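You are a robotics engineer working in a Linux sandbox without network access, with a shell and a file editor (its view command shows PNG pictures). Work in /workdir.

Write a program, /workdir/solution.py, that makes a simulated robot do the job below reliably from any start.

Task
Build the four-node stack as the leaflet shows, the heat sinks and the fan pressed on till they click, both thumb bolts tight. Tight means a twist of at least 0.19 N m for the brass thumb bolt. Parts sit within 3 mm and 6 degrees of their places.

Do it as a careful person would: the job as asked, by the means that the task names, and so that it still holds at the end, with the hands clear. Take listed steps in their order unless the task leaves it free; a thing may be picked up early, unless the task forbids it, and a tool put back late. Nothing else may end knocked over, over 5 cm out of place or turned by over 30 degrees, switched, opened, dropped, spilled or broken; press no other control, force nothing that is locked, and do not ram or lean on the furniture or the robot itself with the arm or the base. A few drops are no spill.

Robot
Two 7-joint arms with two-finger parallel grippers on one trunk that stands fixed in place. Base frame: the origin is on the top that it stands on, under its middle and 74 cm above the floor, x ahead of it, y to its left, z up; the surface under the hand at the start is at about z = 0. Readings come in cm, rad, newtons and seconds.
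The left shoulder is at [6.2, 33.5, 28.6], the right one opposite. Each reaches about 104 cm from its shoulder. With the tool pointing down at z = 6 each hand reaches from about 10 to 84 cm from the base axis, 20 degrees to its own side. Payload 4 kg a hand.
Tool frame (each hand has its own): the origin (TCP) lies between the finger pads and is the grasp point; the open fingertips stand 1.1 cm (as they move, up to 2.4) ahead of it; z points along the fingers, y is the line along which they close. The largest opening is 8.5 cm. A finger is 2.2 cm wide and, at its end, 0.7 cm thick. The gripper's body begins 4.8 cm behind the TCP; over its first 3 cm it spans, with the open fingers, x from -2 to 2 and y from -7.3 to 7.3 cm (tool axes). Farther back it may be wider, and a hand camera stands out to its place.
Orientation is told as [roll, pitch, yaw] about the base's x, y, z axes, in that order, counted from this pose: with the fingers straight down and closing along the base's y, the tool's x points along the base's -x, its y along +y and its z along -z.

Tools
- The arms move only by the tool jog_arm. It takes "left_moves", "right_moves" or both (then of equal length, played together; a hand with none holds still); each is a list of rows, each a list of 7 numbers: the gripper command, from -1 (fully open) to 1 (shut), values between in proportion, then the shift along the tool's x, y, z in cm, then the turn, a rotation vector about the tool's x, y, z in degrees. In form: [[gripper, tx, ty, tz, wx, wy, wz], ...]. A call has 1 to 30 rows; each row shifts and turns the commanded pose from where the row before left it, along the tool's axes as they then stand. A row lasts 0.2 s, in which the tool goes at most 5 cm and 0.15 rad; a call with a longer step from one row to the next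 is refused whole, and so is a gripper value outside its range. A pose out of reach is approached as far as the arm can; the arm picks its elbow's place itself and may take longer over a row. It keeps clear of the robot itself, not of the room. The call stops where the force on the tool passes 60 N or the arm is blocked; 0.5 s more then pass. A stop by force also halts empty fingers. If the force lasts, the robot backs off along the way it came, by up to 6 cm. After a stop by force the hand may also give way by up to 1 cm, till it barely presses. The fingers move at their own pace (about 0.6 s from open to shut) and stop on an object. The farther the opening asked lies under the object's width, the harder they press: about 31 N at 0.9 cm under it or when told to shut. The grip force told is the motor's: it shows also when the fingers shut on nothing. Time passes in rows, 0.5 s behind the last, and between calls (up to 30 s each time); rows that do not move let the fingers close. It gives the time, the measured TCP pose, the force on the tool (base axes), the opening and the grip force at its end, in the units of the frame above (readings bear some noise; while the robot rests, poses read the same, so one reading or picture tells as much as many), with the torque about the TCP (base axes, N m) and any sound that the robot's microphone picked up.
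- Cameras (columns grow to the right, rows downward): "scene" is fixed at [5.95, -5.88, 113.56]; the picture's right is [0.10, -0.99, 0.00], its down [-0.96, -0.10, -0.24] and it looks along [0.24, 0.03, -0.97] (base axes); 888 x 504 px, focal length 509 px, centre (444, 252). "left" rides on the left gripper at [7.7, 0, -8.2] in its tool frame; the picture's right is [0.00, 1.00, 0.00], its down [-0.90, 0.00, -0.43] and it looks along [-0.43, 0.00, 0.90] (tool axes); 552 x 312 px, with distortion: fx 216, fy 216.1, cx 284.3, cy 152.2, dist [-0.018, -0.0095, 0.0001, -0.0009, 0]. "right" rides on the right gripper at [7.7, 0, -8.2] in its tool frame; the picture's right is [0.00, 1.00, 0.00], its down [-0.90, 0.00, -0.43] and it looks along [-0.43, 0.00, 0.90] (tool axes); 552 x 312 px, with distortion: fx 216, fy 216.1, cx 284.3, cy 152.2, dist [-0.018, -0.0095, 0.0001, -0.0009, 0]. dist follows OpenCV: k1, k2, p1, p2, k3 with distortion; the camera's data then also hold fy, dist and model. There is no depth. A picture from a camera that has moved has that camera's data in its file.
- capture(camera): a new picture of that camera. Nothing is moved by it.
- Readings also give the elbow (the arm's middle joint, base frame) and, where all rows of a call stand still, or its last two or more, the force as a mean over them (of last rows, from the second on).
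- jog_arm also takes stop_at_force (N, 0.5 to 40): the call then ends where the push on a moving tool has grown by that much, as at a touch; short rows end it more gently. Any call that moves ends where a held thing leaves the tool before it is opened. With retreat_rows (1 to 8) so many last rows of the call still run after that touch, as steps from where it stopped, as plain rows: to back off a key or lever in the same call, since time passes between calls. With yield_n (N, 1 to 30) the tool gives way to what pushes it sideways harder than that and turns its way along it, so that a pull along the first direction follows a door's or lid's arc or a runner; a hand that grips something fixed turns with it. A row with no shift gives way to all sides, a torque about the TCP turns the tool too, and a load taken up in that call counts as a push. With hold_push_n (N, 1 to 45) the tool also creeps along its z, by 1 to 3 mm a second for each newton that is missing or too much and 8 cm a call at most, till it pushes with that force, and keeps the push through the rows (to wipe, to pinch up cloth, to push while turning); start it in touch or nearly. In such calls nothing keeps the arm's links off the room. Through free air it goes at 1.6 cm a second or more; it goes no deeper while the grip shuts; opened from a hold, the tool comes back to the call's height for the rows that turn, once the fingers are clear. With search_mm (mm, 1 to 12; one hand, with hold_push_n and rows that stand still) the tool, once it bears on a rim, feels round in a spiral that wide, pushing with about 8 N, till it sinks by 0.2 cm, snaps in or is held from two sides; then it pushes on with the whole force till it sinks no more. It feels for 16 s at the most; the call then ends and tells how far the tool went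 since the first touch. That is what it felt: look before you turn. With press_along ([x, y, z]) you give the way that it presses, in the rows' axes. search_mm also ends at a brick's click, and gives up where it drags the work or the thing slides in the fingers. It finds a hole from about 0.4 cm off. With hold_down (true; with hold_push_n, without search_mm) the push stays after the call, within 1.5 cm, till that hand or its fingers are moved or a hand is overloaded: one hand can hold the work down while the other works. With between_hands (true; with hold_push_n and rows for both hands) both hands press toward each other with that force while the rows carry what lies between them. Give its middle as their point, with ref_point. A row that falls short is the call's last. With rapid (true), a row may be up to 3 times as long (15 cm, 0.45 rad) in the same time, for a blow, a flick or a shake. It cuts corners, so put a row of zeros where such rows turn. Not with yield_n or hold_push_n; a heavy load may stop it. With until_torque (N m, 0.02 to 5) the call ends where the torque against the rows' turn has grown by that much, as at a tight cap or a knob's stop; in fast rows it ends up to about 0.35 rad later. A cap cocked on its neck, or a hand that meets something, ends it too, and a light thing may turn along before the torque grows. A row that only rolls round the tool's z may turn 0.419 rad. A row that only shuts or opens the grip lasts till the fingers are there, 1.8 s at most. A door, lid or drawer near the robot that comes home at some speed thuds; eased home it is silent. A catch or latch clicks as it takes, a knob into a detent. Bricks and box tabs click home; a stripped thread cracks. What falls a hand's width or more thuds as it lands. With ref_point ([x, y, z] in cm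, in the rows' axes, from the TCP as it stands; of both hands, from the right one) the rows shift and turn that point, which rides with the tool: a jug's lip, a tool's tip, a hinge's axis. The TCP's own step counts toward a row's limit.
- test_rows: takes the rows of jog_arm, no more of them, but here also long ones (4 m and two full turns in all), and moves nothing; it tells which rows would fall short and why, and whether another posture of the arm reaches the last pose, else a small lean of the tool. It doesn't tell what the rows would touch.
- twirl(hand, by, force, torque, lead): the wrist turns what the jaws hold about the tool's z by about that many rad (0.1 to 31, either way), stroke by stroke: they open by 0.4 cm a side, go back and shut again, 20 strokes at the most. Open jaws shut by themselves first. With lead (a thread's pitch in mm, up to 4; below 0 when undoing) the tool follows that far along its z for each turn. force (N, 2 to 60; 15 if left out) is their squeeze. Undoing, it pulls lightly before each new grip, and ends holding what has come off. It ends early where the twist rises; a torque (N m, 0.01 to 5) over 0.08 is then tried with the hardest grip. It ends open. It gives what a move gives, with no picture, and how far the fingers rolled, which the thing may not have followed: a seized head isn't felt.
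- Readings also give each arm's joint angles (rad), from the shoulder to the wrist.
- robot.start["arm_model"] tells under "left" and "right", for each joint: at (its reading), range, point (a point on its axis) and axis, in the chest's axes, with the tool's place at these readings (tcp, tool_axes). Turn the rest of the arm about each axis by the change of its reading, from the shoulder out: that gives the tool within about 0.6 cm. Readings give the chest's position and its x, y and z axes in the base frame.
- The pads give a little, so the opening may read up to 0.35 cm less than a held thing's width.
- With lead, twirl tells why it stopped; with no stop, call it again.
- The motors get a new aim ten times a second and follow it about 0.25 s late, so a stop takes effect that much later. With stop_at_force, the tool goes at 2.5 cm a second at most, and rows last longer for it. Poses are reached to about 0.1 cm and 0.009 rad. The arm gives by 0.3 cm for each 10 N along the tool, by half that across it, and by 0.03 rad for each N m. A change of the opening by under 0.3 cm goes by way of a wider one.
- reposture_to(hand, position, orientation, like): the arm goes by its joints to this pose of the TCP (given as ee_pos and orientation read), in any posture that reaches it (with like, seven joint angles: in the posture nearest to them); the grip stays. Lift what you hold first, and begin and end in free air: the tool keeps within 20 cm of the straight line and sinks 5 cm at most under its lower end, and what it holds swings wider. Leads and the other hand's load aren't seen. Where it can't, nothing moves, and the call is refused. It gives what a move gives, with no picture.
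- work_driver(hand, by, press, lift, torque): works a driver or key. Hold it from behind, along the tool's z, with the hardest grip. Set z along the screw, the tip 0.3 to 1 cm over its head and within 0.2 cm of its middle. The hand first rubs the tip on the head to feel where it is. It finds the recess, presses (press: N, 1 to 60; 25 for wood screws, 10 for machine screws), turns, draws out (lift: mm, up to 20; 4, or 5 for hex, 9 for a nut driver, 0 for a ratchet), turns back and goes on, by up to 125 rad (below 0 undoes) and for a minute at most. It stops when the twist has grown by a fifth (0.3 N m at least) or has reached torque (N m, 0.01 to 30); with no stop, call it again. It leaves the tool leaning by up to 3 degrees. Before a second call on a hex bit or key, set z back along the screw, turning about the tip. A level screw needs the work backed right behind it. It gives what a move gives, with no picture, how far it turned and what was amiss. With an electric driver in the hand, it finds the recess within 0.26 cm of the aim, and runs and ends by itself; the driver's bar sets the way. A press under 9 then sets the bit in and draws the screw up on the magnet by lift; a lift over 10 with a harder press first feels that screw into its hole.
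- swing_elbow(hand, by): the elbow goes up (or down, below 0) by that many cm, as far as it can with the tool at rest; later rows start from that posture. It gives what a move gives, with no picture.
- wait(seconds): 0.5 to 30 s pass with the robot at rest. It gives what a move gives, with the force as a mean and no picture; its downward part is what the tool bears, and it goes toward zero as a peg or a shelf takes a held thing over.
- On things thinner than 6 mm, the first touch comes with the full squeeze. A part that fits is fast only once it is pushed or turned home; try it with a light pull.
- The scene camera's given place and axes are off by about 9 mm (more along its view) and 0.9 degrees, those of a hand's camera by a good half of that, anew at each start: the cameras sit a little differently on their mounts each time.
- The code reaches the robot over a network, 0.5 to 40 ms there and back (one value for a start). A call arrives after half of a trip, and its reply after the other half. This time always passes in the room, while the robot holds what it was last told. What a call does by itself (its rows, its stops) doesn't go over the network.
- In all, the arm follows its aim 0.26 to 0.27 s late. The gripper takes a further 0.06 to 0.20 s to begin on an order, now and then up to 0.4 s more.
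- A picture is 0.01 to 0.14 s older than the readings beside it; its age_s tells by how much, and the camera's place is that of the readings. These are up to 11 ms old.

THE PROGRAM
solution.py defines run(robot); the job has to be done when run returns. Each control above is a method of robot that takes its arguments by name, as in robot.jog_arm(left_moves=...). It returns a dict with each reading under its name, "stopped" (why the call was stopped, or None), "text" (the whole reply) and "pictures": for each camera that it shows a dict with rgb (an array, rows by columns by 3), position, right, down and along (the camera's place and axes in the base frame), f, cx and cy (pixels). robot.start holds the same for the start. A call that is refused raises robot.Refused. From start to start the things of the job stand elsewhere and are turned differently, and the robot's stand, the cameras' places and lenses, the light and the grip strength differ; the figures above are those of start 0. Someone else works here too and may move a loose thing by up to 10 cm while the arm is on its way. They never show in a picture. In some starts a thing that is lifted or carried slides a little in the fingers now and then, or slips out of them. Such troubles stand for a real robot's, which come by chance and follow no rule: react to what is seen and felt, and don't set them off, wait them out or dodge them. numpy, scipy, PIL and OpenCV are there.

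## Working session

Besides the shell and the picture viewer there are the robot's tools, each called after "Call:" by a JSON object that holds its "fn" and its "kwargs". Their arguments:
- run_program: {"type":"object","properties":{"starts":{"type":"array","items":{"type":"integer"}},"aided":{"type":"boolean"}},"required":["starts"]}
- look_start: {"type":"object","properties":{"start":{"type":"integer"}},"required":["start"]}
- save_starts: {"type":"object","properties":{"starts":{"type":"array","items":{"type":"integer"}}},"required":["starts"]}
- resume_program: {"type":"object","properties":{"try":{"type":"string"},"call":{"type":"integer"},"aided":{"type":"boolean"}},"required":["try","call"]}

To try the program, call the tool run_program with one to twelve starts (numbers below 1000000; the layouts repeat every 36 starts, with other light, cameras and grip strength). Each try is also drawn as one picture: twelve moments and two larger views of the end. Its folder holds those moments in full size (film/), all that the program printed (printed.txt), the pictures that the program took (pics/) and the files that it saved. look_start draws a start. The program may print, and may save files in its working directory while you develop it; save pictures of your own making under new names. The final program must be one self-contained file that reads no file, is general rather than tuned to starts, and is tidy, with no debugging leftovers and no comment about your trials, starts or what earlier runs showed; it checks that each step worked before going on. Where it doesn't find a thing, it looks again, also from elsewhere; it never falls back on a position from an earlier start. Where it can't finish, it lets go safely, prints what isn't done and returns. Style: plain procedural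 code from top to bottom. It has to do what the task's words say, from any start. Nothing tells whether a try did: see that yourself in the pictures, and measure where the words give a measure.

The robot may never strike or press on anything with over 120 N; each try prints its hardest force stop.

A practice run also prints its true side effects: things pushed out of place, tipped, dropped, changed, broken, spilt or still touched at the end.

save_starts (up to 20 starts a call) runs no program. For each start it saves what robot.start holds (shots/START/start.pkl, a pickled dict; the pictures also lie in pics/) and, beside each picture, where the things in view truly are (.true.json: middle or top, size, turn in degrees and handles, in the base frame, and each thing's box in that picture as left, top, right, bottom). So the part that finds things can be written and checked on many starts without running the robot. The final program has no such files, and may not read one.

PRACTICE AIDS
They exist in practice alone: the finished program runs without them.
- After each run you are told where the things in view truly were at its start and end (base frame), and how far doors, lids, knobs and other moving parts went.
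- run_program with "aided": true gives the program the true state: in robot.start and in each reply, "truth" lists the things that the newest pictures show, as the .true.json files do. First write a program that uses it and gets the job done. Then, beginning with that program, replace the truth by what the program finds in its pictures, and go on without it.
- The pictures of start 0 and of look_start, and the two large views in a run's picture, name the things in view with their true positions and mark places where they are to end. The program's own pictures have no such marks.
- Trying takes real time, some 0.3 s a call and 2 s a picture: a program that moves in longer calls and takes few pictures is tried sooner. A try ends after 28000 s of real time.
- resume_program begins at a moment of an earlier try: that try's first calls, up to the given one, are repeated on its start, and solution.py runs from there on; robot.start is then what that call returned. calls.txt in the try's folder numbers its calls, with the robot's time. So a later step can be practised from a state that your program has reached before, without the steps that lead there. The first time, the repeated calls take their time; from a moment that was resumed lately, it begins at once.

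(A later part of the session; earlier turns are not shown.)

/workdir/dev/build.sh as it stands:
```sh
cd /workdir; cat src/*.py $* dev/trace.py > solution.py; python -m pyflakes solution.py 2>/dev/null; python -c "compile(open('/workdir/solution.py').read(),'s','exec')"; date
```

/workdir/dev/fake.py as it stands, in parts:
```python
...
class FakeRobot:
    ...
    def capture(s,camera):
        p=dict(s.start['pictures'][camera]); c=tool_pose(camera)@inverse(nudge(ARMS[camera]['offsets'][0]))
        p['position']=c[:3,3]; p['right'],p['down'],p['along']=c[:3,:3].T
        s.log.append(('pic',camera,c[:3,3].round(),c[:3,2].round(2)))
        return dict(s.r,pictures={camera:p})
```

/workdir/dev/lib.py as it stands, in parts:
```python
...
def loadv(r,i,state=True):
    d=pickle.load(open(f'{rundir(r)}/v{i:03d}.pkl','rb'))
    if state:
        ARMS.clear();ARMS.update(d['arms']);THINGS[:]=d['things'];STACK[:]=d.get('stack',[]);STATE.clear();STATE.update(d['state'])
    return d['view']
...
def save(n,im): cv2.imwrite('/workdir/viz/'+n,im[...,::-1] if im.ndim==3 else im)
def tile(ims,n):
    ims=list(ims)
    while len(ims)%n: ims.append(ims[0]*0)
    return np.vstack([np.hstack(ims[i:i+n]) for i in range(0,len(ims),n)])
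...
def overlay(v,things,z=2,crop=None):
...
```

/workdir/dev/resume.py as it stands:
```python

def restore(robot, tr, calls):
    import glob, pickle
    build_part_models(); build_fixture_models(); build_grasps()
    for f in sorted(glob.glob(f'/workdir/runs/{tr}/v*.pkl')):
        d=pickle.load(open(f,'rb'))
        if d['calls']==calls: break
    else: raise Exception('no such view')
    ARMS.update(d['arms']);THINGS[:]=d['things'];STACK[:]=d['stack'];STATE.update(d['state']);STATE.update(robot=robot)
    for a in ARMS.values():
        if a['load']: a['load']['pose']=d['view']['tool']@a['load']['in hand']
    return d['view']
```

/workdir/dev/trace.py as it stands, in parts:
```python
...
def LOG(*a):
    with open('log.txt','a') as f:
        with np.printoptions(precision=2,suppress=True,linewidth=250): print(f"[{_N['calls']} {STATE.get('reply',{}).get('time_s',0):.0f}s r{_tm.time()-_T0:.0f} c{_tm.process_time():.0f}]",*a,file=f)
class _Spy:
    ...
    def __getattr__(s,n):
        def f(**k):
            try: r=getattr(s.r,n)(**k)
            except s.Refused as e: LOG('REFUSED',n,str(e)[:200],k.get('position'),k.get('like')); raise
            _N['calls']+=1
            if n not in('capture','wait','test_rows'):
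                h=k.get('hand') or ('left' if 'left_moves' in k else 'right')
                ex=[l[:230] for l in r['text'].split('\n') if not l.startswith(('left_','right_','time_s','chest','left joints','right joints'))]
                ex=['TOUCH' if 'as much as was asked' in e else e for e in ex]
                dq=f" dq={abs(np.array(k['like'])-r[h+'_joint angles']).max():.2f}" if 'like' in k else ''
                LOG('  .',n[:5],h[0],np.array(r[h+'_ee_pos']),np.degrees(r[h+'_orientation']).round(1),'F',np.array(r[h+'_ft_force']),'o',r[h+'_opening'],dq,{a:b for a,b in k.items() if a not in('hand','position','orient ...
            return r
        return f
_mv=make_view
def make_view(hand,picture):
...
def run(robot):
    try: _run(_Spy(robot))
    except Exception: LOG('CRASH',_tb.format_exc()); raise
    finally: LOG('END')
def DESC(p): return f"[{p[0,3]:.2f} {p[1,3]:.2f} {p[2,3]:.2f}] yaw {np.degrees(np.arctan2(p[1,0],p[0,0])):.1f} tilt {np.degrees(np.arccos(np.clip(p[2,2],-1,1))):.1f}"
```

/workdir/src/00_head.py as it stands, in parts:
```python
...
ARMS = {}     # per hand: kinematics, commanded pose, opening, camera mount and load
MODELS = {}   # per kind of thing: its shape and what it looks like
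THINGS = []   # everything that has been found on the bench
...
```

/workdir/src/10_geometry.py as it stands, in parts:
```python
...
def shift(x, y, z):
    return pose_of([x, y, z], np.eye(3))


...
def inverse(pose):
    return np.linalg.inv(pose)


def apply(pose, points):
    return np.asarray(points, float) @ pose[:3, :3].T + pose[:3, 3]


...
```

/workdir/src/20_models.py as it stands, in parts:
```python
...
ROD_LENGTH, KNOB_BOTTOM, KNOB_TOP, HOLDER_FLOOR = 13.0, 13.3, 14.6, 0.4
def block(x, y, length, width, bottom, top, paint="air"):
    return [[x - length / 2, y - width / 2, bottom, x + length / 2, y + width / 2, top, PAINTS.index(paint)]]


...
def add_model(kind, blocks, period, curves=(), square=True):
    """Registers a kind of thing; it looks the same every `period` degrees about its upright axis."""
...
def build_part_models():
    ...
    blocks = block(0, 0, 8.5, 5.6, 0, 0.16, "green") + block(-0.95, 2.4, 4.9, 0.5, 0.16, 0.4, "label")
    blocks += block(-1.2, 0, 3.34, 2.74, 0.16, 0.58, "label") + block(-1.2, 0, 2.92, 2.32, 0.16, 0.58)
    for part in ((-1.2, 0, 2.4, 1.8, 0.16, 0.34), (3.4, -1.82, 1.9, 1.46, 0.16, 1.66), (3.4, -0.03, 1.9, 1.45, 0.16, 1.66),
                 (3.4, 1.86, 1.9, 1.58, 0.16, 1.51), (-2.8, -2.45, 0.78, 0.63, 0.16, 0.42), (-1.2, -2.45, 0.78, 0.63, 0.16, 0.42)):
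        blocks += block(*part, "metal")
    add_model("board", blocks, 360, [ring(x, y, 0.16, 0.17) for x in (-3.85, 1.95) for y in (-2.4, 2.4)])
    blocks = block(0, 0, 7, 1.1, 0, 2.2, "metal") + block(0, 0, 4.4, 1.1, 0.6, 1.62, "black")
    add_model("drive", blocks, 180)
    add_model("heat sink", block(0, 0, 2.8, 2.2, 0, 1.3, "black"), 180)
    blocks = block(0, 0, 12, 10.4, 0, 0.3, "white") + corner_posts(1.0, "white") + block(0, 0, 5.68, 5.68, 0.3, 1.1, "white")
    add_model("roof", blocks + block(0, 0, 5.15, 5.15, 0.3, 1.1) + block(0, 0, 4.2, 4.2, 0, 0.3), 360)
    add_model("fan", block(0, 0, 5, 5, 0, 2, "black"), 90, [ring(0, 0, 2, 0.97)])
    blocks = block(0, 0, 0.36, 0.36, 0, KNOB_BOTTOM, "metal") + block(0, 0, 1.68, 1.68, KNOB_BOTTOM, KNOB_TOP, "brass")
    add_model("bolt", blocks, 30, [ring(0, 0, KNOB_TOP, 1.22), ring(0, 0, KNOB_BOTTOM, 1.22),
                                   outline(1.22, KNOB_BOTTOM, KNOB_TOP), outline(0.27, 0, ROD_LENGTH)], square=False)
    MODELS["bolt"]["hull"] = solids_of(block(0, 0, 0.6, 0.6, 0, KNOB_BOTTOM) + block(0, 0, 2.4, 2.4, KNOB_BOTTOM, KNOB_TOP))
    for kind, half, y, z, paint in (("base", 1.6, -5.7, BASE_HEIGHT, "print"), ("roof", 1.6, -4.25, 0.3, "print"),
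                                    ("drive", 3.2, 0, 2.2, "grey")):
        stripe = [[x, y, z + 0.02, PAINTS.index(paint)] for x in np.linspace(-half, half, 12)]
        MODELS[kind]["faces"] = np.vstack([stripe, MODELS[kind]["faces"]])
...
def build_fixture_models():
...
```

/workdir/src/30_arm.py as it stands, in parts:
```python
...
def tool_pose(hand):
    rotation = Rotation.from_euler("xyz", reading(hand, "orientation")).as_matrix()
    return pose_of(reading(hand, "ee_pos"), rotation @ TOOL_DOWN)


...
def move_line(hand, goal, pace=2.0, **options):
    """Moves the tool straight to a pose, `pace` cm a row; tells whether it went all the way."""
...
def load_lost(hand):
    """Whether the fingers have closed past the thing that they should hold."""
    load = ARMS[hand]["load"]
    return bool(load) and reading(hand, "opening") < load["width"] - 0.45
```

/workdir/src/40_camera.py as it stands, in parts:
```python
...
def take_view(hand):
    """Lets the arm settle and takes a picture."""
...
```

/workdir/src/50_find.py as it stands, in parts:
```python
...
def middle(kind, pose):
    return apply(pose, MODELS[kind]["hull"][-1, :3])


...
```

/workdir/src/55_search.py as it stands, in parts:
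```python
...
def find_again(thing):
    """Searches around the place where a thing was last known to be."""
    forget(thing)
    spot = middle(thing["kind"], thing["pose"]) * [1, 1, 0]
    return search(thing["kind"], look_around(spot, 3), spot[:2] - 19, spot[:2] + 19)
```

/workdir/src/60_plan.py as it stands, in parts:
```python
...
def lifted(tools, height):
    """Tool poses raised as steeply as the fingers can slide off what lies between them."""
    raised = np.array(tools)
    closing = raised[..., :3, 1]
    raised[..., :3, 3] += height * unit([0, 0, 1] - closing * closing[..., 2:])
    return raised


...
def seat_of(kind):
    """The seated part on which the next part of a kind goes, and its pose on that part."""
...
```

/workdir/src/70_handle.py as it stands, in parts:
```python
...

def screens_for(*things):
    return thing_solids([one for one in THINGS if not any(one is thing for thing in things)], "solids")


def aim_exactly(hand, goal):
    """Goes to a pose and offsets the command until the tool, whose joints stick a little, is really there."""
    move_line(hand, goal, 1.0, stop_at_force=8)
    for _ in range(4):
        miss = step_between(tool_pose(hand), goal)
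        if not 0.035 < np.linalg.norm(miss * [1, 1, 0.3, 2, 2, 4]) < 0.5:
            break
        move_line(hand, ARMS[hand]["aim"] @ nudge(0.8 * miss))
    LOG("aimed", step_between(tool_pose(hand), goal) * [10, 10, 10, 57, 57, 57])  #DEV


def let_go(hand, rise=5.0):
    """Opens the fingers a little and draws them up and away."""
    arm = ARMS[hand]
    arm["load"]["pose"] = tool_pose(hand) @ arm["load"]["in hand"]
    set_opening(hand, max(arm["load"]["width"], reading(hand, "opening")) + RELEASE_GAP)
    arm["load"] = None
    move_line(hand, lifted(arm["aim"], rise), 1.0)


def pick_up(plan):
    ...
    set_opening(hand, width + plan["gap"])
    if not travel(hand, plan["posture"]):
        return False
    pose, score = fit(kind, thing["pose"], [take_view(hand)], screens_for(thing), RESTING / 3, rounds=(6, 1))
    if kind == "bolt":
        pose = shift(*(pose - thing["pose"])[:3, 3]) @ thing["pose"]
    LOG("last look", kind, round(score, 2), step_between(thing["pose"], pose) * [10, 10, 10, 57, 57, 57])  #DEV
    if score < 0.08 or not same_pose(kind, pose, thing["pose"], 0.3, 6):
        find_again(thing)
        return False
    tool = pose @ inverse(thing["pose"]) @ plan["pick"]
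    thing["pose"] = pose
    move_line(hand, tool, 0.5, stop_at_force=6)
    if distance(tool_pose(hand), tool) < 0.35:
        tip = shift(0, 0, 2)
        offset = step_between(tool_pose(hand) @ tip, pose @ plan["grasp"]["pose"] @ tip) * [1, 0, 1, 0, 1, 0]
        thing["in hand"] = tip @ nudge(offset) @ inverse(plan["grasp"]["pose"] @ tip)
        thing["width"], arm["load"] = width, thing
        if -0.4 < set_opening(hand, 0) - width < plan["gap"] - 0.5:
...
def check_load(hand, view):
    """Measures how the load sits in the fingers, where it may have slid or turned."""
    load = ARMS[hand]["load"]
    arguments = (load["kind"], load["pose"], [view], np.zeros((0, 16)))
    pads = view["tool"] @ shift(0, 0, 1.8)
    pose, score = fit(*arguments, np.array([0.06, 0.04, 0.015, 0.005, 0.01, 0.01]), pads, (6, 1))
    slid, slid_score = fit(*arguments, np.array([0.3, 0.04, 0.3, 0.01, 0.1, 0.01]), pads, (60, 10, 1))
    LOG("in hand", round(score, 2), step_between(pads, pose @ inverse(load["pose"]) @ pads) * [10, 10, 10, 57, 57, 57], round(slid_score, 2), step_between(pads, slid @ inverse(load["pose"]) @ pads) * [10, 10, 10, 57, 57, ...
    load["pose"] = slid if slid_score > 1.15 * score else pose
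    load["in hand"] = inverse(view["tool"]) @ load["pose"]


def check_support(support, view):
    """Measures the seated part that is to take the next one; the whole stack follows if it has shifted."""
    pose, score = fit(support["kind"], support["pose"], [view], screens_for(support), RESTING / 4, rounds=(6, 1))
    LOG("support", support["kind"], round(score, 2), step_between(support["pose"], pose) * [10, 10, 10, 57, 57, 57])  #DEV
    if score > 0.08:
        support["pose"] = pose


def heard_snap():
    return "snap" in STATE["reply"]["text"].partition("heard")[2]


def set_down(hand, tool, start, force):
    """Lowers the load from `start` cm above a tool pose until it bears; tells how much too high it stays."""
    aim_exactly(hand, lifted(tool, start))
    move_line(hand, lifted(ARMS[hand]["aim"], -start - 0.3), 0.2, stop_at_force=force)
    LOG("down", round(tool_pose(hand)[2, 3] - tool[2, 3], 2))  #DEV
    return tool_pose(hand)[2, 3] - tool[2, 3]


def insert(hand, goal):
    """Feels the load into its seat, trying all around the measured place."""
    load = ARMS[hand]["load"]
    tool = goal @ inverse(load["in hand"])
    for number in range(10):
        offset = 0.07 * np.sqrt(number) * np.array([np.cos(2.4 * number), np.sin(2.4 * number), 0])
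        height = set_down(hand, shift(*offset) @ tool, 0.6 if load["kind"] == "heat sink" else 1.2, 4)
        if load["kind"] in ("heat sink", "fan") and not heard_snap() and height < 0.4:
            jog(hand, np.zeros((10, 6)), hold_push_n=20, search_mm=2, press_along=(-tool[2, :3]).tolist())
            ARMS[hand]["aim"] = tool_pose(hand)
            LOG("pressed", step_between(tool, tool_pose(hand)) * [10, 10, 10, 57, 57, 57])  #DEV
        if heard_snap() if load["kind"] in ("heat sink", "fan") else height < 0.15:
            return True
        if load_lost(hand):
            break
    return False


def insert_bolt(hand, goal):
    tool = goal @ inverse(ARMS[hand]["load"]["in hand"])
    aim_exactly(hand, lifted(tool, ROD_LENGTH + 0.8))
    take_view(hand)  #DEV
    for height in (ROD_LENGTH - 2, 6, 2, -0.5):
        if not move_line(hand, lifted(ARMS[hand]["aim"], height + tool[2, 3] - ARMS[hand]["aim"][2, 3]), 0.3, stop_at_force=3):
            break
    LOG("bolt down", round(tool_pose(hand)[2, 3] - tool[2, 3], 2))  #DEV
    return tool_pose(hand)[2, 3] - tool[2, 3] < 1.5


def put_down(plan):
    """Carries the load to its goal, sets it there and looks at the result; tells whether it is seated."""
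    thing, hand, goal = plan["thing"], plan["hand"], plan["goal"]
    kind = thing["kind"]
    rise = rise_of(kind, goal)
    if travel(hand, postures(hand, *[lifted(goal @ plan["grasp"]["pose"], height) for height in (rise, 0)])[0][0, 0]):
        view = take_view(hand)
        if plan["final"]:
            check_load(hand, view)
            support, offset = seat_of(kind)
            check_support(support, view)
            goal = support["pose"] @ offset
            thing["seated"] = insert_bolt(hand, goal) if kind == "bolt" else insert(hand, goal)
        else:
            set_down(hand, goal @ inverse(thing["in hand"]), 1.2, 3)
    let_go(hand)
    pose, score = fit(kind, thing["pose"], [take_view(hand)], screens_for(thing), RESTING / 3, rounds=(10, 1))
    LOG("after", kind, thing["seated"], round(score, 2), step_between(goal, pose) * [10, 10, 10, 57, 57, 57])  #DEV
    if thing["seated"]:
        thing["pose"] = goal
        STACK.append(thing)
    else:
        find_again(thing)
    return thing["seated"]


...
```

```bash
cd /workdir && ls runs | tail -2; cat runs/013*/log.txt | cut -c1-900
```

```text
012_start0
013_start0
[0 226s r109 c1] in hand 0.15 [ 0.52 -0.02  0.04  0.01  0.11 -0.01] 0.42 [ 3.34 -0.06 -2.8   0.05  2.9  -0.04]
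[0 226s r109 c1] support board 0.31 [ 0.34  0.55 -0.    0.    0.    0.06]
[0 226s r109 c1] goal [24.24 -2.58 2.54] yaw -4.2 tilt 0.0
[1 226s r111 c1]   . jog_a r [24.32 -2.52  5.81] [ 0.3 -2.9 85.9] F [-0.4  0.3  0.6] o 2.79  {'stop_at_force': 6}
[3 230s r112 c1]   view 0 right
[4 230s r113 c1]   . jog_a r [24.29 -2.4   5.49] [ 0.3 -2.8 85.9] F [-0.2  0.6  0.6] o 2.79  {'stop_at_force': 4} TOUCH
[4 232s r113 c1] down [-0.29 -0.43 -4.24 -0.25  0.05 -0.17]
[6 233s r115 c1]   view 1 right
[7 233s r115 c1] [{'name': 'node board', 'centre': [22.5, -35.2, 2.2], 'size': [8.6, 5.6, 1.7], 'yaw': 114.0, 'tilt': 31, 'foot_top_z': [0.0, 4.3]}, {'name': 'node board', 'centre': [34.2, -39.3, 0.8], 'size': [8.6, 5.6, 1.7], 'yaw': -12.0, 'tilt': 0, 'foot_top_z': [0.0, 1.7]}, {'name': 'node board', 'centre': [25.5, -2.8, 3.0], 'size': [8.6, 5.6, 1.7], 'yaw': -4.0, 'tilt': 0, 'foot_top_z': [2.2, 3.9]}, {'name': 'black heat sink', 'centre': [24.3, -2.2, 3.4], 'size': [2.8, 2.2, 1.3], 'yaw': -4.0, 'tilt': 3, 'foot_top_z': [2.6, 4.1]}, {'name': 'black heat sink', 'centre': [68.5, -29.0, 0.7], 'size': [2.8, 2.2, 1.3], 'yaw': -88.0, 'tilt': 0, 'foot_top_z': [0.0, 1.3]}, {'name': 'black heat sink', 'centre': [63.7, -39.8, 0.7], 'size': [2.8, 2.2, 1.3], 'yaw': 139.0, 'tilt': 0, 'foot_top_z': [0.0, 1.3]}]
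[8 233s r132 c1]   . jog_a r [24.03 -2.2   5.48] [-0.8 -3.  85.3] F [-0.3 -0.5  1.1] o 2.79  {'hold_push_n': 20, 'search_mm': 3} the right tool went since the first touch: [-0.27, 0.18, 0.03] stopped in row 10 (right hand): it sank and bears again, or is held from two sides; the commanded pose is now the measured one
[8 241s r132 c1] time_s: 240.8
left_ee_pos: [31.35, 40.68, 53.99]
left_orientation: [-0.237, -0.171, 1.25]
left_ft_force: [0.4, -0.6, -0.4]
left_mean force: [-0.03, 0.04, 0.07]
left_ft_torque: [0.02, 0.02, 0.0]
left_opening: 1.61
left_finger_force: 0.0
left_joint angles: [-0.257, -0.25, 0.026, 1.349, 0.01, 1.751, 2.197]
left_elbow: [-4.09, 30.78, 69.11]
right_ee_pos: [24.03, -2.2, 5.48]
right_orientation: [-0.014, -0.052, 1.489]
right_ft_force: [-0.3, -0.5, 1.1]
right_mean force: [-0.45, -0.37, 7.8]
right_ft_torque: [-0.01, 0.02, 0.01]
right_opening: 2.79
right_finger_force: 30.8
right_joint angles: [1.049, 0.524, 0.028, 2.192, -0.07, 0.374, -2.615]
right_elbow: [17.16, -14.97, 65.13]
right joints allow a turn about the tool's z of: [1.571, -6.283]
the right tool went since the first touch: [-0.27, 0.18, 0.03]
chest position: [-0.0, 0.0, 28.58]
chest axes: [[1.0, 0.0, 0.0], [0.0, 1.0, 0.0], [0.0, 0.0, 1.0]]
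stopped in row 10 (right hand): it sank and bears again, or is held from two sides; the commanded pose is now the measured one
[8 241s r132 c1] pressed [-2.09  2.31 -4.05  0.87 -0.18  0.4 ]
[10 242s r135 c1]   view 2 right
[11 242s r137 c1]   . jog_a r [24.   -2.22  5.46] [-0.8 -3.1 85.3] F [0.2 0.  0.6] o 3.28  
[12 243s r137 c1]   . jog_a r [23.89 -2.27 10.49] [-0.8 -3.1 85.3] F [-0.1  0.2  0.2] o 3.28  
[14 246s r138 c1]   view 3 right
[15 246s r138 c1] [{'name': 'node board', 'centre': [16.6, -17.8, 0.8], 'size': [8.6, 5.6, 1.7], 'yaw': -35.0, 'tilt': 0, 'foot_top_z': [0.0, 1.7]}, {'name': 'node board', 'centre': [22.5, -35.2, 2.2], 'size': [8.6, 5.6, 1.7], 'yaw': 114.0, 'tilt': 31, 'foot_top_z': [0.0, 4.3]}, {'name': 'node board', 'centre': [34.2, -39.3, 0.8], 'size': [8.6, 5.6, 1.7], 'yaw': -12.0, 'tilt': 0, 'foot_top_z': [0.0, 1.7]}, {'name': 'node board', 'centre': [25.3, -2.8, 3.0], 'size': [8.6, 5.6, 1.7], 'yaw': -4.0, 'tilt': 0, 'foot_top_z': [2.2, 3.9]}, {'name': 'black heat sink', 'centre': [24.1, -2.1, 3.3], 'size': [2.8, 2.2, 1.3], 'yaw': -5.0, 'tilt': 7, 'foot_top_z': [2.6, 4.1]}, {'name': 'black heat sink', 'centre': [68.5, -29.0, 0.7], 'size': [2.8, 2.2, 1.3], 'yaw': -88.0, 'tilt': 0, 'foot_top_z': [0.0, 1.3]}]
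[15 246s r138 c1] END
```

```bash
cd /workdir && grep -n "view" runs/011_start0/log.txt | sed -n 27,30p; cat > /tmp/a.py <<'E'
exec(open('/workdir/dev/lib.py').read())
build_part_models();build_fixture_models()
ims=[]
def gam(v): v=dict(v); v['rgb']=(255*(v['rgb']/255)**.6).astype(np.uint8); return v
for r,i in (('11_0',27),('11_0',28),('13_0',0),('13_0',1),('13_0',3),('11_0',34)):
    v=loadv(r,i);l=ARMS[v['hand']]['load']
    if l: l['pose']=v['tool']@l['in hand']
    T=[t for t in THINGS if t['kind']=='heat sink' or t['kind']=='board']
    ims.append(overlay(gam(v),T,4,(apply(v['tool'],[0,0,4]),250)))
save('a.png',tile(ims,3))
E
python /tmp/a.py
```

```text
148:[115 200s r138 c29]   view 26 left
155:[121 211s r143 c29]   view 27 right
162:[128 226s r153 c29]   view 28 right
242:[187 278s r199 c30]   view 29 right
```

View /workdir/viz/a.png

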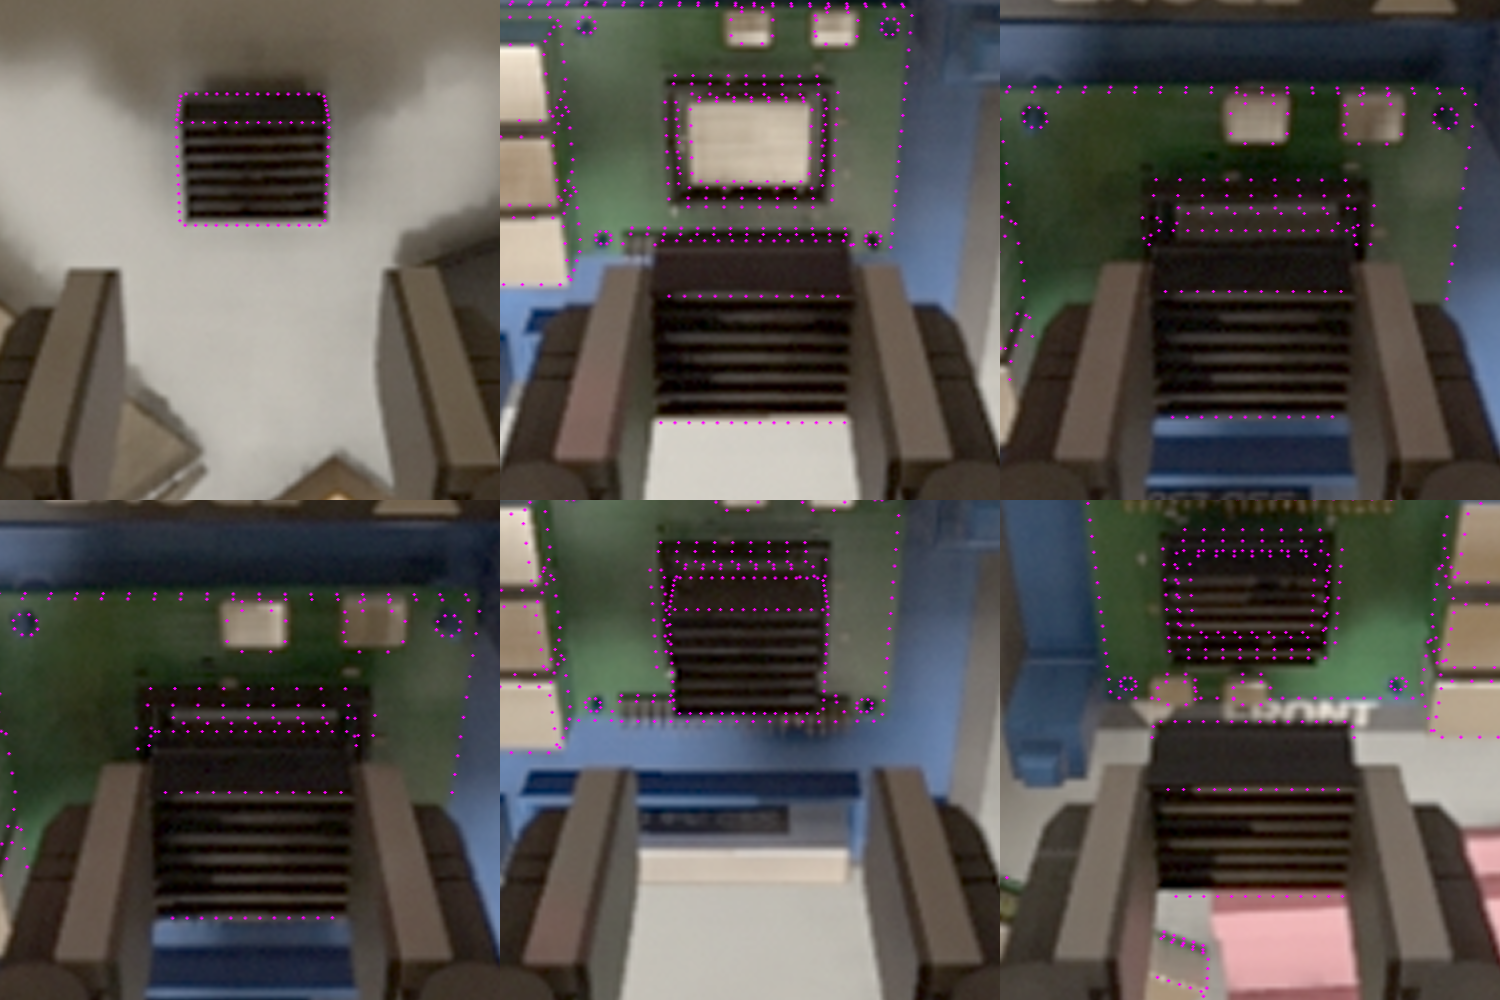

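```bash
cd /workdir
cat > dev/e7.py <<'E'

def run(robot):
    view=restore(robot,'011_start0',128); hand='right'; thing=ARMS[hand]['load']; kind='heat sink'
    support, offset = seat_of(kind)
    check_support(support, view)
    goal = support["pose"] @ offset
    LOG('goal',DESC(goal))
    tool = goal @ inverse(thing["in hand"])
    def tr():
        r=robot.capture(camera=hand); LOG([(t['centre'],t['tilt'],t['foot_top_z']) for t in r.get('truth',[]) if ('sink' in t['name'] or 'board' in t['name']) and abs(t['centre'][1]+2)<3])
    for dx,dy in ((.3,0),(-.3,0),(0,.3),(0,-.3),(.15,0),(-.15,0),(0,.15),(0,-.15),(0,0)):
        t=shift(dx,dy,0)@tool
        move_line(hand, lifted(t,.6),1.0)
        move_line(hand, lifted(t,-.3),0.1,stop_at_force=2.5)
        LOG("down", dx,dy,(tool_pose(hand)-tool)[:3,3]*10)
        if heard_snap(): break
    take_view(hand); tr()
    for f in (4,8,14,20):
        if heard_snap(): break
        move_line(hand, lifted(ARMS[hand]['aim'],-.9),0.1,stop_at_force=f)
        LOG("press", f,(tool_pose(hand)-tool)[:3,3]*10)
    tr()
    take_view(hand)
    move_line(hand, lifted(ARMS[hand]['aim'],.6),0.1,stop_at_force=3)
    LOG("pull",(tool_pose(hand)-tool)[:3,3]*10); tr()
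    move_line(hand, lifted(ARMS[hand]['aim'],-.9),0.1,stop_at_force=4)
    let_go(hand)
    take_view(hand); tr()
E
sh dev/build.sh dev/resume.py dev/e7.py
```

```text
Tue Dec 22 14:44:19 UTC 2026
```

Call:
{"fn": "resume_program", "kwargs": {"try": "011_start0", "call": 128, "aided": true}}

```text
start 0: the program ran to its end; ended at 262 s after 30 calls; force stops 0; side effects: none; picture: runs/014_start0/film.png
truly, at the start (base frame, cm): stack base middle [25.5, -1.1, 1.0], turned -4.0 degrees; blue deck middle [41.5, 30.1, 1.7], turned -88.0 degrees; node board middle [16.6, -17.8, 0.8], turned -35.0 degrees; silver drive middle [34.0, 11.9, 1.1], turned 71.0 degrees; green deck middle [16.3, 16.5, 1.7], turned -101.0 degrees; node board middle [22.5, -35.2, 2.2], turned 114.0 degrees; silver drive middle [40.6, -19.6, 1.1], turned -90.0 degrees; yellow deck middle [26.5, 31.4, 1.7], turned -90.0 degrees; node board middle [34.2, -39.3, 0.8], turned -12.0 degrees; silver drive middle [47.7, -18.6, 1.6], turned 3.0 degrees; red deck middle [45.6, 14.6, 1.7], turned 179.0 degrees; node board middle [31.5, -19.3, 2.4], turned -37.0 degrees; silver drive middle [46.0, -35.3, 1.1], turned -102.0 degrees; white roof middle [43.9, 1.0, 0.6], turned -94.0 degrees; black heat sink middle [59.8, -28.7, 0.7], turned 47.0 degrees; black heat sink middle [68.5, -29.0, 0.7], turned -88.0 degrees
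truly, at the end (base frame, cm): stack base middle [25.5, -1.1, 1.0], turned -4.0 degrees; blue deck middle [25.5, -1.0, 3.1], turned -4.0 degrees; node board middle [16.6, -17.8, 0.8], turned -35.0 degrees; silver drive middle [34.0, 11.9, 1.1], turned 71.0 degrees; green deck middle [16.3, 16.5, 1.7], turned -101.0 degrees; silver drive middle [25.8, 2.9, 2.8], turned 176.0 degrees; yellow deck middle [26.5, 31.4, 1.7], turned -90.0 degrees; silver drive middle [47.7, -18.6, 1.6], turned 3.0 degrees; red deck middle [45.6, 14.6, 1.7], turned 179.0 degrees; node board middle [25.3, -2.7, 3.0], turned -4.0 degrees; silver drive middle [46.0, -35.3, 1.1], turned -102.0 degrees; white roof middle [43.9, 1.0, 0.6], turned -94.0 degrees; black heat sink middle [11.0, -26.9, 0.7], turned -96.0 degrees; black heat sink middle [24.1, -2.6, 3.2], turned -4.0 degrees; black heat sink middle [68.5, -29.0, 0.7], turned -88.0 degrees; black heat sink middle [63.7, -39.8, 0.7], turned 139.0 degrees
```

```bash
cd /workdir && cat runs/014*/log.txt | cut -c1-300
```

```text
[0 226s r1 c1] support board 0.29 [ 0.34  0.53 -0.    0.    0.    0.07]
[0 226s r1 c1] goal [24.24 -2.59 2.54] yaw -4.2 tilt 0.0
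[1 226s r2 c1]   . jog_a r [24.6  -2.74  5.94] [ 0.1  0.2 85.8] F [-0.1  0.2  0.5] o 2.8  
[2 228s r4 c1]   . jog_a r [24.59 -2.59  5.55] [ 0.1  0.2 85.9] F [0.2 0.4 0.2] o 2.8  {'stop_at_force': 2.5} TOUCH
[2 230s r4 c1] down 0.3 0 [3.57 0.73 2.2 ]
[3 230s r5 c1]   . jog_a r [23.99 -2.66  5.88] [ 0.1  0.2 85.9] F [1.  0.6 0. ] o 2.8  
[4 231s r7 c1]   . jog_a r [23.98 -2.66  5.5 ] [ 0.1  0.2 85.9] F [ 1.7 -0.1  0. ] o 2.8  {'stop_at_force': 2.5} TOUCH
[4 233s r7 c1] down -0.3 0 [-2.53  0.03  1.7 ]
[5 233s r8 c1]   . jog_a r [24.14 -2.3   6.04] [ 0.1  0.2 85.9] F [ 0.1  0.6 -1.2] o 2.8  
[6 234s r10 c1]   . jog_a r [24.29 -2.25  5.56] [ 0.1  0.1 85.9] F [0.6 0.5 0.7] o 2.8  {'stop_at_force': 2.5} TOUCH
[6 235s r10 c1] down 0 0.3 [0.57 4.13 2.3 ]
[7 235s r11 c1]   . jog_a r [24.32 -2.88  5.87] [ 0.1  0.1 85.9] F [0.5 0.1 0.3] o 2.8  
[8 236s r12 c1]   . jog_a r [24.23 -2.97  5.57] [ 0.1  0.2 85.9] F [ 0.5 -0.1  0.6] o 2.8  {'stop_at_force': 2.5} TOUCH
[8 238s r12 c1] down 0 -0.3 [-0.03 -3.07  2.4 ]
[9 238s r13 c1]   . jog_a r [24.43 -2.57  5.8 ] [ 0.1  0.2 85.9] F [ 0.6 -0.1  0.3] o 2.8  
[10 239s r16 c1]   . jog_a r [24.46 -2.63  5.55] [ 0.1  0.2 85.9] F [0.  0.6 0. ] o 2.8  {'stop_at_force': 2.5} TOUCH
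[10 241s r16 c1] down 0.15 0 [2.27 0.33 2.2 ]
[11 241s r17 c1]   . jog_a r [24.07 -2.75  5.93] [ 0.1  0.2 85.9] F [-1.6 -0.7  0.2] o 2.8  
[12 241s r20 c1]   . jog_a r [24.11 -2.61  5.41] [ 0.1  0.2 85.9] F [ 0.2 -0.5 -0.4] o 2.8  {'stop_at_force': 2.5} heard: snap TOUCH
[12 244s r20 c1] down -0.15 0 [-1.23  0.53  0.8 ]
[14 245s r22 c1]   view 0 right
[15 245s r22 c1] [([25.3, -2.7, 3.1], 1, [2.2, 4.0]), ([24.1, -2.6, 3.3], 1, [2.6, 3.9])]
[16 245s r24 c1]   . jog_a r [24.11 -2.61  5.4 ] [ 0.2  0.2 85.8] F [-0.5  0.3  0.7] o 2.8  {'stop_at_force': 4} TOUCH
[16 246s r24 c1] press 4 [-1.23  0.53  0.7 ]
[17 246s r27 c1]   . jog_a r [24.12 -2.61  5.4 ] [ 0.2  0.2 85.8] F [-0.7  0.   0.5] o 2.8  {'stop_at_force': 8} TOUCH
[17 248s r27 c1] press 8 [-1.13  0.53  0.7 ]
[18 248s r30 c1]   . jog_a r [24.11 -2.64  5.37] [ 0.2  0.2 85.9] F [ 0.2 -0.4  1.1] o 2.8  {'stop_at_force': 14} TOUCH
[18 250s r30 c1] press 14 [-1.23  0.23  0.4 ]
[19 250s r34 c1]   . jog_a r [24.11 -2.65  5.37] [ 0.2  0.2 85.9] F [0.  0.2 1. ] o 2.8  {'stop_at_force': 20} TOUCH
[19 252s r34 c1] press 20 [-1.23  0.13  0.4 ]
[20 252s r34 c1] [([25.3, -2.7, 3.0], 0, [2.2, 3.9]), ([24.1, -2.6, 3.2], 0, [2.6, 3.9])]
[22 253s r36 c1]   view 1 right
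[23 253s r38 c1]   . jog_a r [24.1  -2.67  5.97] [ 0.1  0.1 85.9] F [ 0.5 -0.1 -1.4] o 2.8  {'stop_at_force': 3}
[23 255s r38 c1] pull [-1.33 -0.07  6.4 ]
[24 255s r39 c1] [([25.3, -2.8, 3.7], 0, [2.8, 4.5]), ([24.1, -2.7, 3.9], 0, [3.2, 4.5])]
[25 255s r41 c1]   . jog_a r [24.09 -2.64  5.36] [ 0.2  0.2 85.9] F [-0.2  0.2  0.7] o 2.8  {'stop_at_force': 4} TOUCH
[26 258s r42 c1]   . jog_a r [24.08 -2.64  5.35] [ 0.2  0.2 85.9] F [0.  0.2 0.1] o 3.25  
[27 259s r43 c1]   . jog_a r [24.   -2.63 10.41] [ 0.1  0.1 85.9] F [ 0.3 -0.3  0.6] o 3.25  
[29 262s r44 c1]   view 2 right
[30 262s r45 c1] [([25.3, -2.7, 3.0], 0, [2.2, 3.9]), ([24.1, -2.6, 3.2], 0, [2.6, 3.9])]
[30 262s r45 c1] END
```

```bash
cd /workdir && cat > /tmp/a.py <<'E'
exec(open('/workdir/dev/lib.py').read())
build_part_models();build_fixture_models()
import matplotlib; matplotlib.use('Agg'); import matplotlib.pyplot as plt
E
python /tmp/a.py 2>&1 | tail -1; cat > /tmp/a.py <<'E'
exec(open('/workdir/dev/lib.py').read())
build_part_models();build_fixture_models()
def gam(v): v=dict(v); v['rgb']=(255*(v['rgb']/255)**.5).astype(np.uint8); return v
V=[loadv('11_0',i) for i in (29,30,31,32,34)]
a=[overlay(gam(v),[],7,([24.2,-2.4,3.4],190)) for v in V[:4]]
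V=[loadv('11_0',i) for i in (27,33)]
for v,p in ((V[0],[59.8,-28.7,.7]),(V[1],[68.5,-29,.7]),(V[1],[59.8,-28.7,.7]),(V[0],[68.5,-29,.7])): a.append(overlay(gam(v),[],7,(p,190)))
save('a.png',tile(a,4))
E
python /tmp/a.py
```

```text
ModuleNotFoundError: No module named 'matplotlib'
```

View /workdir/viz/a.png

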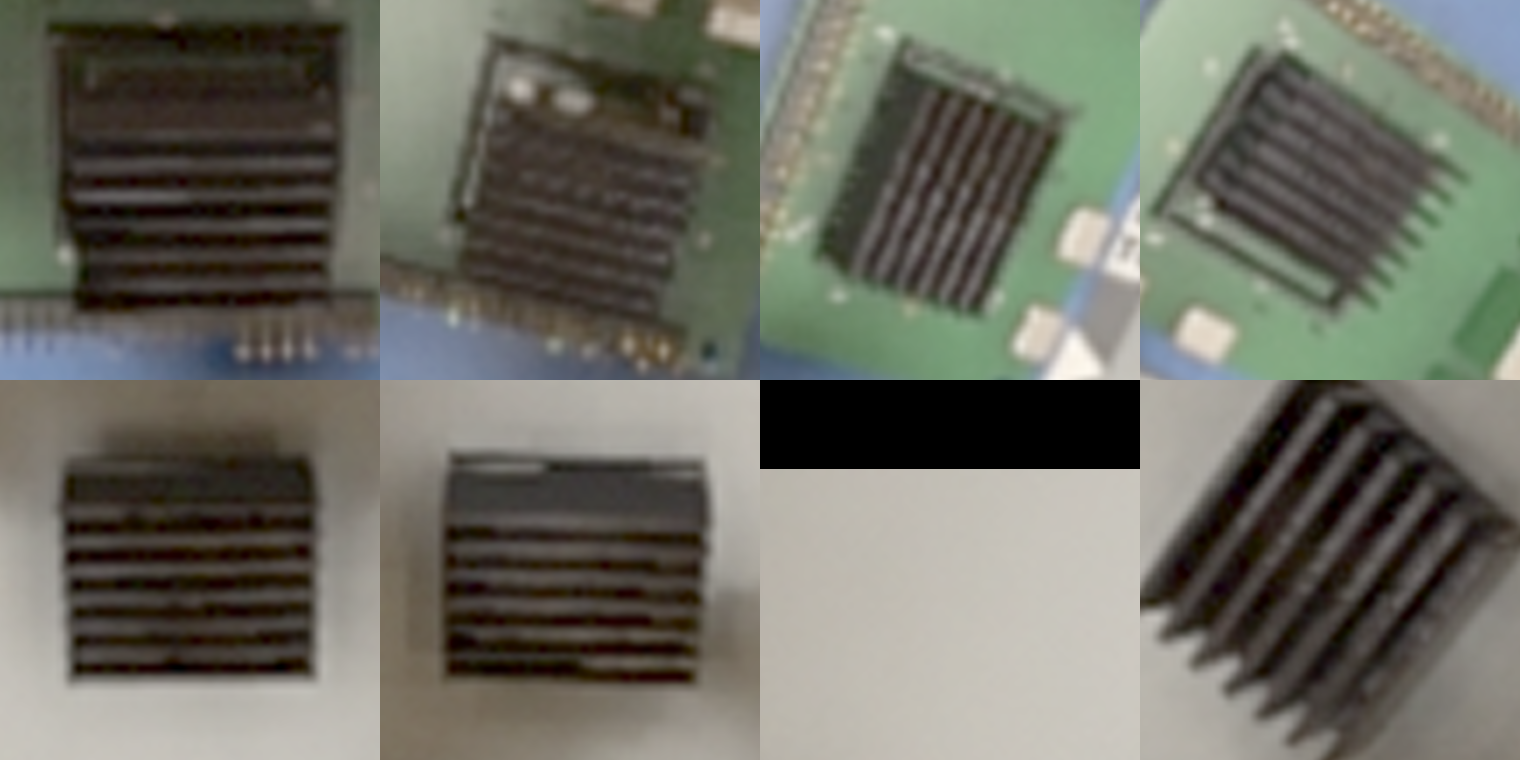

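```bash
cd /workdir && python - <<'E'
import re
p='src/20_models.py';s=open(p).read()
s=s.replace('''    add_model("heat sink", block(0, 0, 2.8, 2.2, 0, 1.3, "black"), 180)
''','''    add_model("heat sink", block(0, 0, 2.8, 2.2, 0, 1.3, "black"), 180)
    fins = MODELS["heat sink"]["edges"]
    fins[:, :2] *= 1 - fins[:, 2:3] * [0.015, 0.045]
''')
open(p,'w').write(s)
p='src/70_handle.py';s=open(p).read()
a=s.index('def aim_exactly');b=s.index('def let_go')
s=s[:a]+s[b:]
a=s.index('def set_down');b=s.index('def put_down')
s=s[:a]+'''def set_down(hand, tool, start, force):
    """Lowers the load from `start` cm above a tool pose until it bears; tells how much too high it stays."""
    if move_line(hand, lifted(tool, start), 1.0, stop_at_force=6):
        move_line(hand, lifted(tool, -0.5), 0.15, stop_at_force=force)
    LOG("down", (tool_pose(hand) - tool)[:3, 3] * 10)  #DEV
    return tool_pose(hand)[2, 3] - tool[2, 3]


def insert(hand, goal):
    """Feels the load into its seat, trying all around the measured place."""
    load = ARMS[hand]["load"]
    tool, depth = goal @ inverse(load["in hand"]), SEAT_DEPTHS.get(load["kind"], 0.6)
    heights = [depth]
    for number in range(14):
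        offset = 0.06 * np.sqrt(number) * np.array([np.cos(2.4 * number), np.sin(2.4 * number), 0])
        heights.append(set_down(hand, shift(*offset) @ tool, max(heights) + 0.4, 4))
        sunk = heights[-1] < max(0.3 * depth, max(heights[1:]) - 0.85 * depth)
        if load["kind"] in CLICKING:
            if sunk and not heard_snap():
                move_line(hand, lifted(ARMS[hand]["aim"], -1), 0.1, stop_at_force=14)
            sunk = heard_snap()
        if sunk:
            move_line(hand, lifted(ARMS[hand]["aim"], -0.6), 0.1, stop_at_force=4)
            return True
        if load_lost(hand) or heights[-1] > depth + 1:
            break
        move_line(hand, lifted(ARMS[hand]["aim"], max(heights) + 0.3 - heights[-1]), 1.0)
    return False


def insert_bolt(hand, goal):
    raise SystemError("bolt")


'''+s[b:]
s=s.replace('''def screens_for''','''SEAT_DEPTHS = {"drive": 0.9, "heat sink": 0.24, "fan": 0.8}
CLICKING = ("heat sink", "fan")


def screens_for''',1)
s=s.replace('slid_score > 1.15 * score','slid_score > (3 if load["kind"] == "heat sink" else 1.25) * score')
s=s.replace('''    else:
        find_again(thing)
    return thing["seated"]''','''    elif plan["final"]:
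        raise SystemError("not seated")
    else:
        find_again(thing)
    return thing["seated"]''')
open(p,'w').write(s)
p='dev/trace.py';s=open(p).read()
s=s.replace('''            return r
        return f
''','''            if n=='capture' and r.get('truth'): _truth(r,k['camera'])
            return r
        return f
_NAMES={'stack base':'base','node board':'board','silver drive':'drive','white roof':'roof','black heat sink':'heat sink','brass thumb bolt':'bolt','black fan':'fan'}
_said=set()
def _truth(r,h):
    l=ARMS[h]['load']
    if l: l['pose']=tool_pose(h)@l['in hand']
    for t in r['truth']:
        k=_NAMES.get(t['name'],t['name']); c=[u for u in THINGS if u['kind']==k]
        if not c: continue
        mid=lambda u: apply(u['pose'],[0,0,KNOB_TOP/2]) if k=='bolt' else middle(k,u['pose'])
        u=min(c,key=lambda u:np.linalg.norm(mid(u)-t['centre'])); d=t['centre']-mid(u)
        if u is l and np.linalg.norm(d)<3: LOG('TRUE load',k,'off(tool mm)',d@tool_pose(h)[:3,:3]*10,'tilt',t['tilt'],round(np.degrees(np.arccos(min(u['pose'][2,2],1)))))
        elif np.linalg.norm(d)>.35 and (k,*t['centre']) not in _said: _said.add((k,*t['centre'])); LOG('TRUE differs',k,t['centre'],t['yaw'],t['tilt'],'by',d)
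''')
s=s.replace("    except Exception: LOG('CRASH',_tb.format_exc()); raise","    except SystemError as e: LOG('STOP',e)\n    except Exception: LOG('CRASH',_tb.format_exc()); raise")
open(p,'w').write(s)
E
sh dev/build.sh
cat > dev/l.sh <<'E'
# l.sh RUN_START [pattern]
r=$(printf %03d ${1%_*}); grep -v "   \. \|  view\|found\|spare\|mount ch\|calibrated" /workdir/runs/${r}_start${1#*_}/log.txt | grep -E "${2:-.}" | sed -E 's/ r[0-9]+ c[0-9]+\]/]/; s/ +/ /g' | cut -c1-190
E
```

```text
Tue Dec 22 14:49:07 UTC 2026
```

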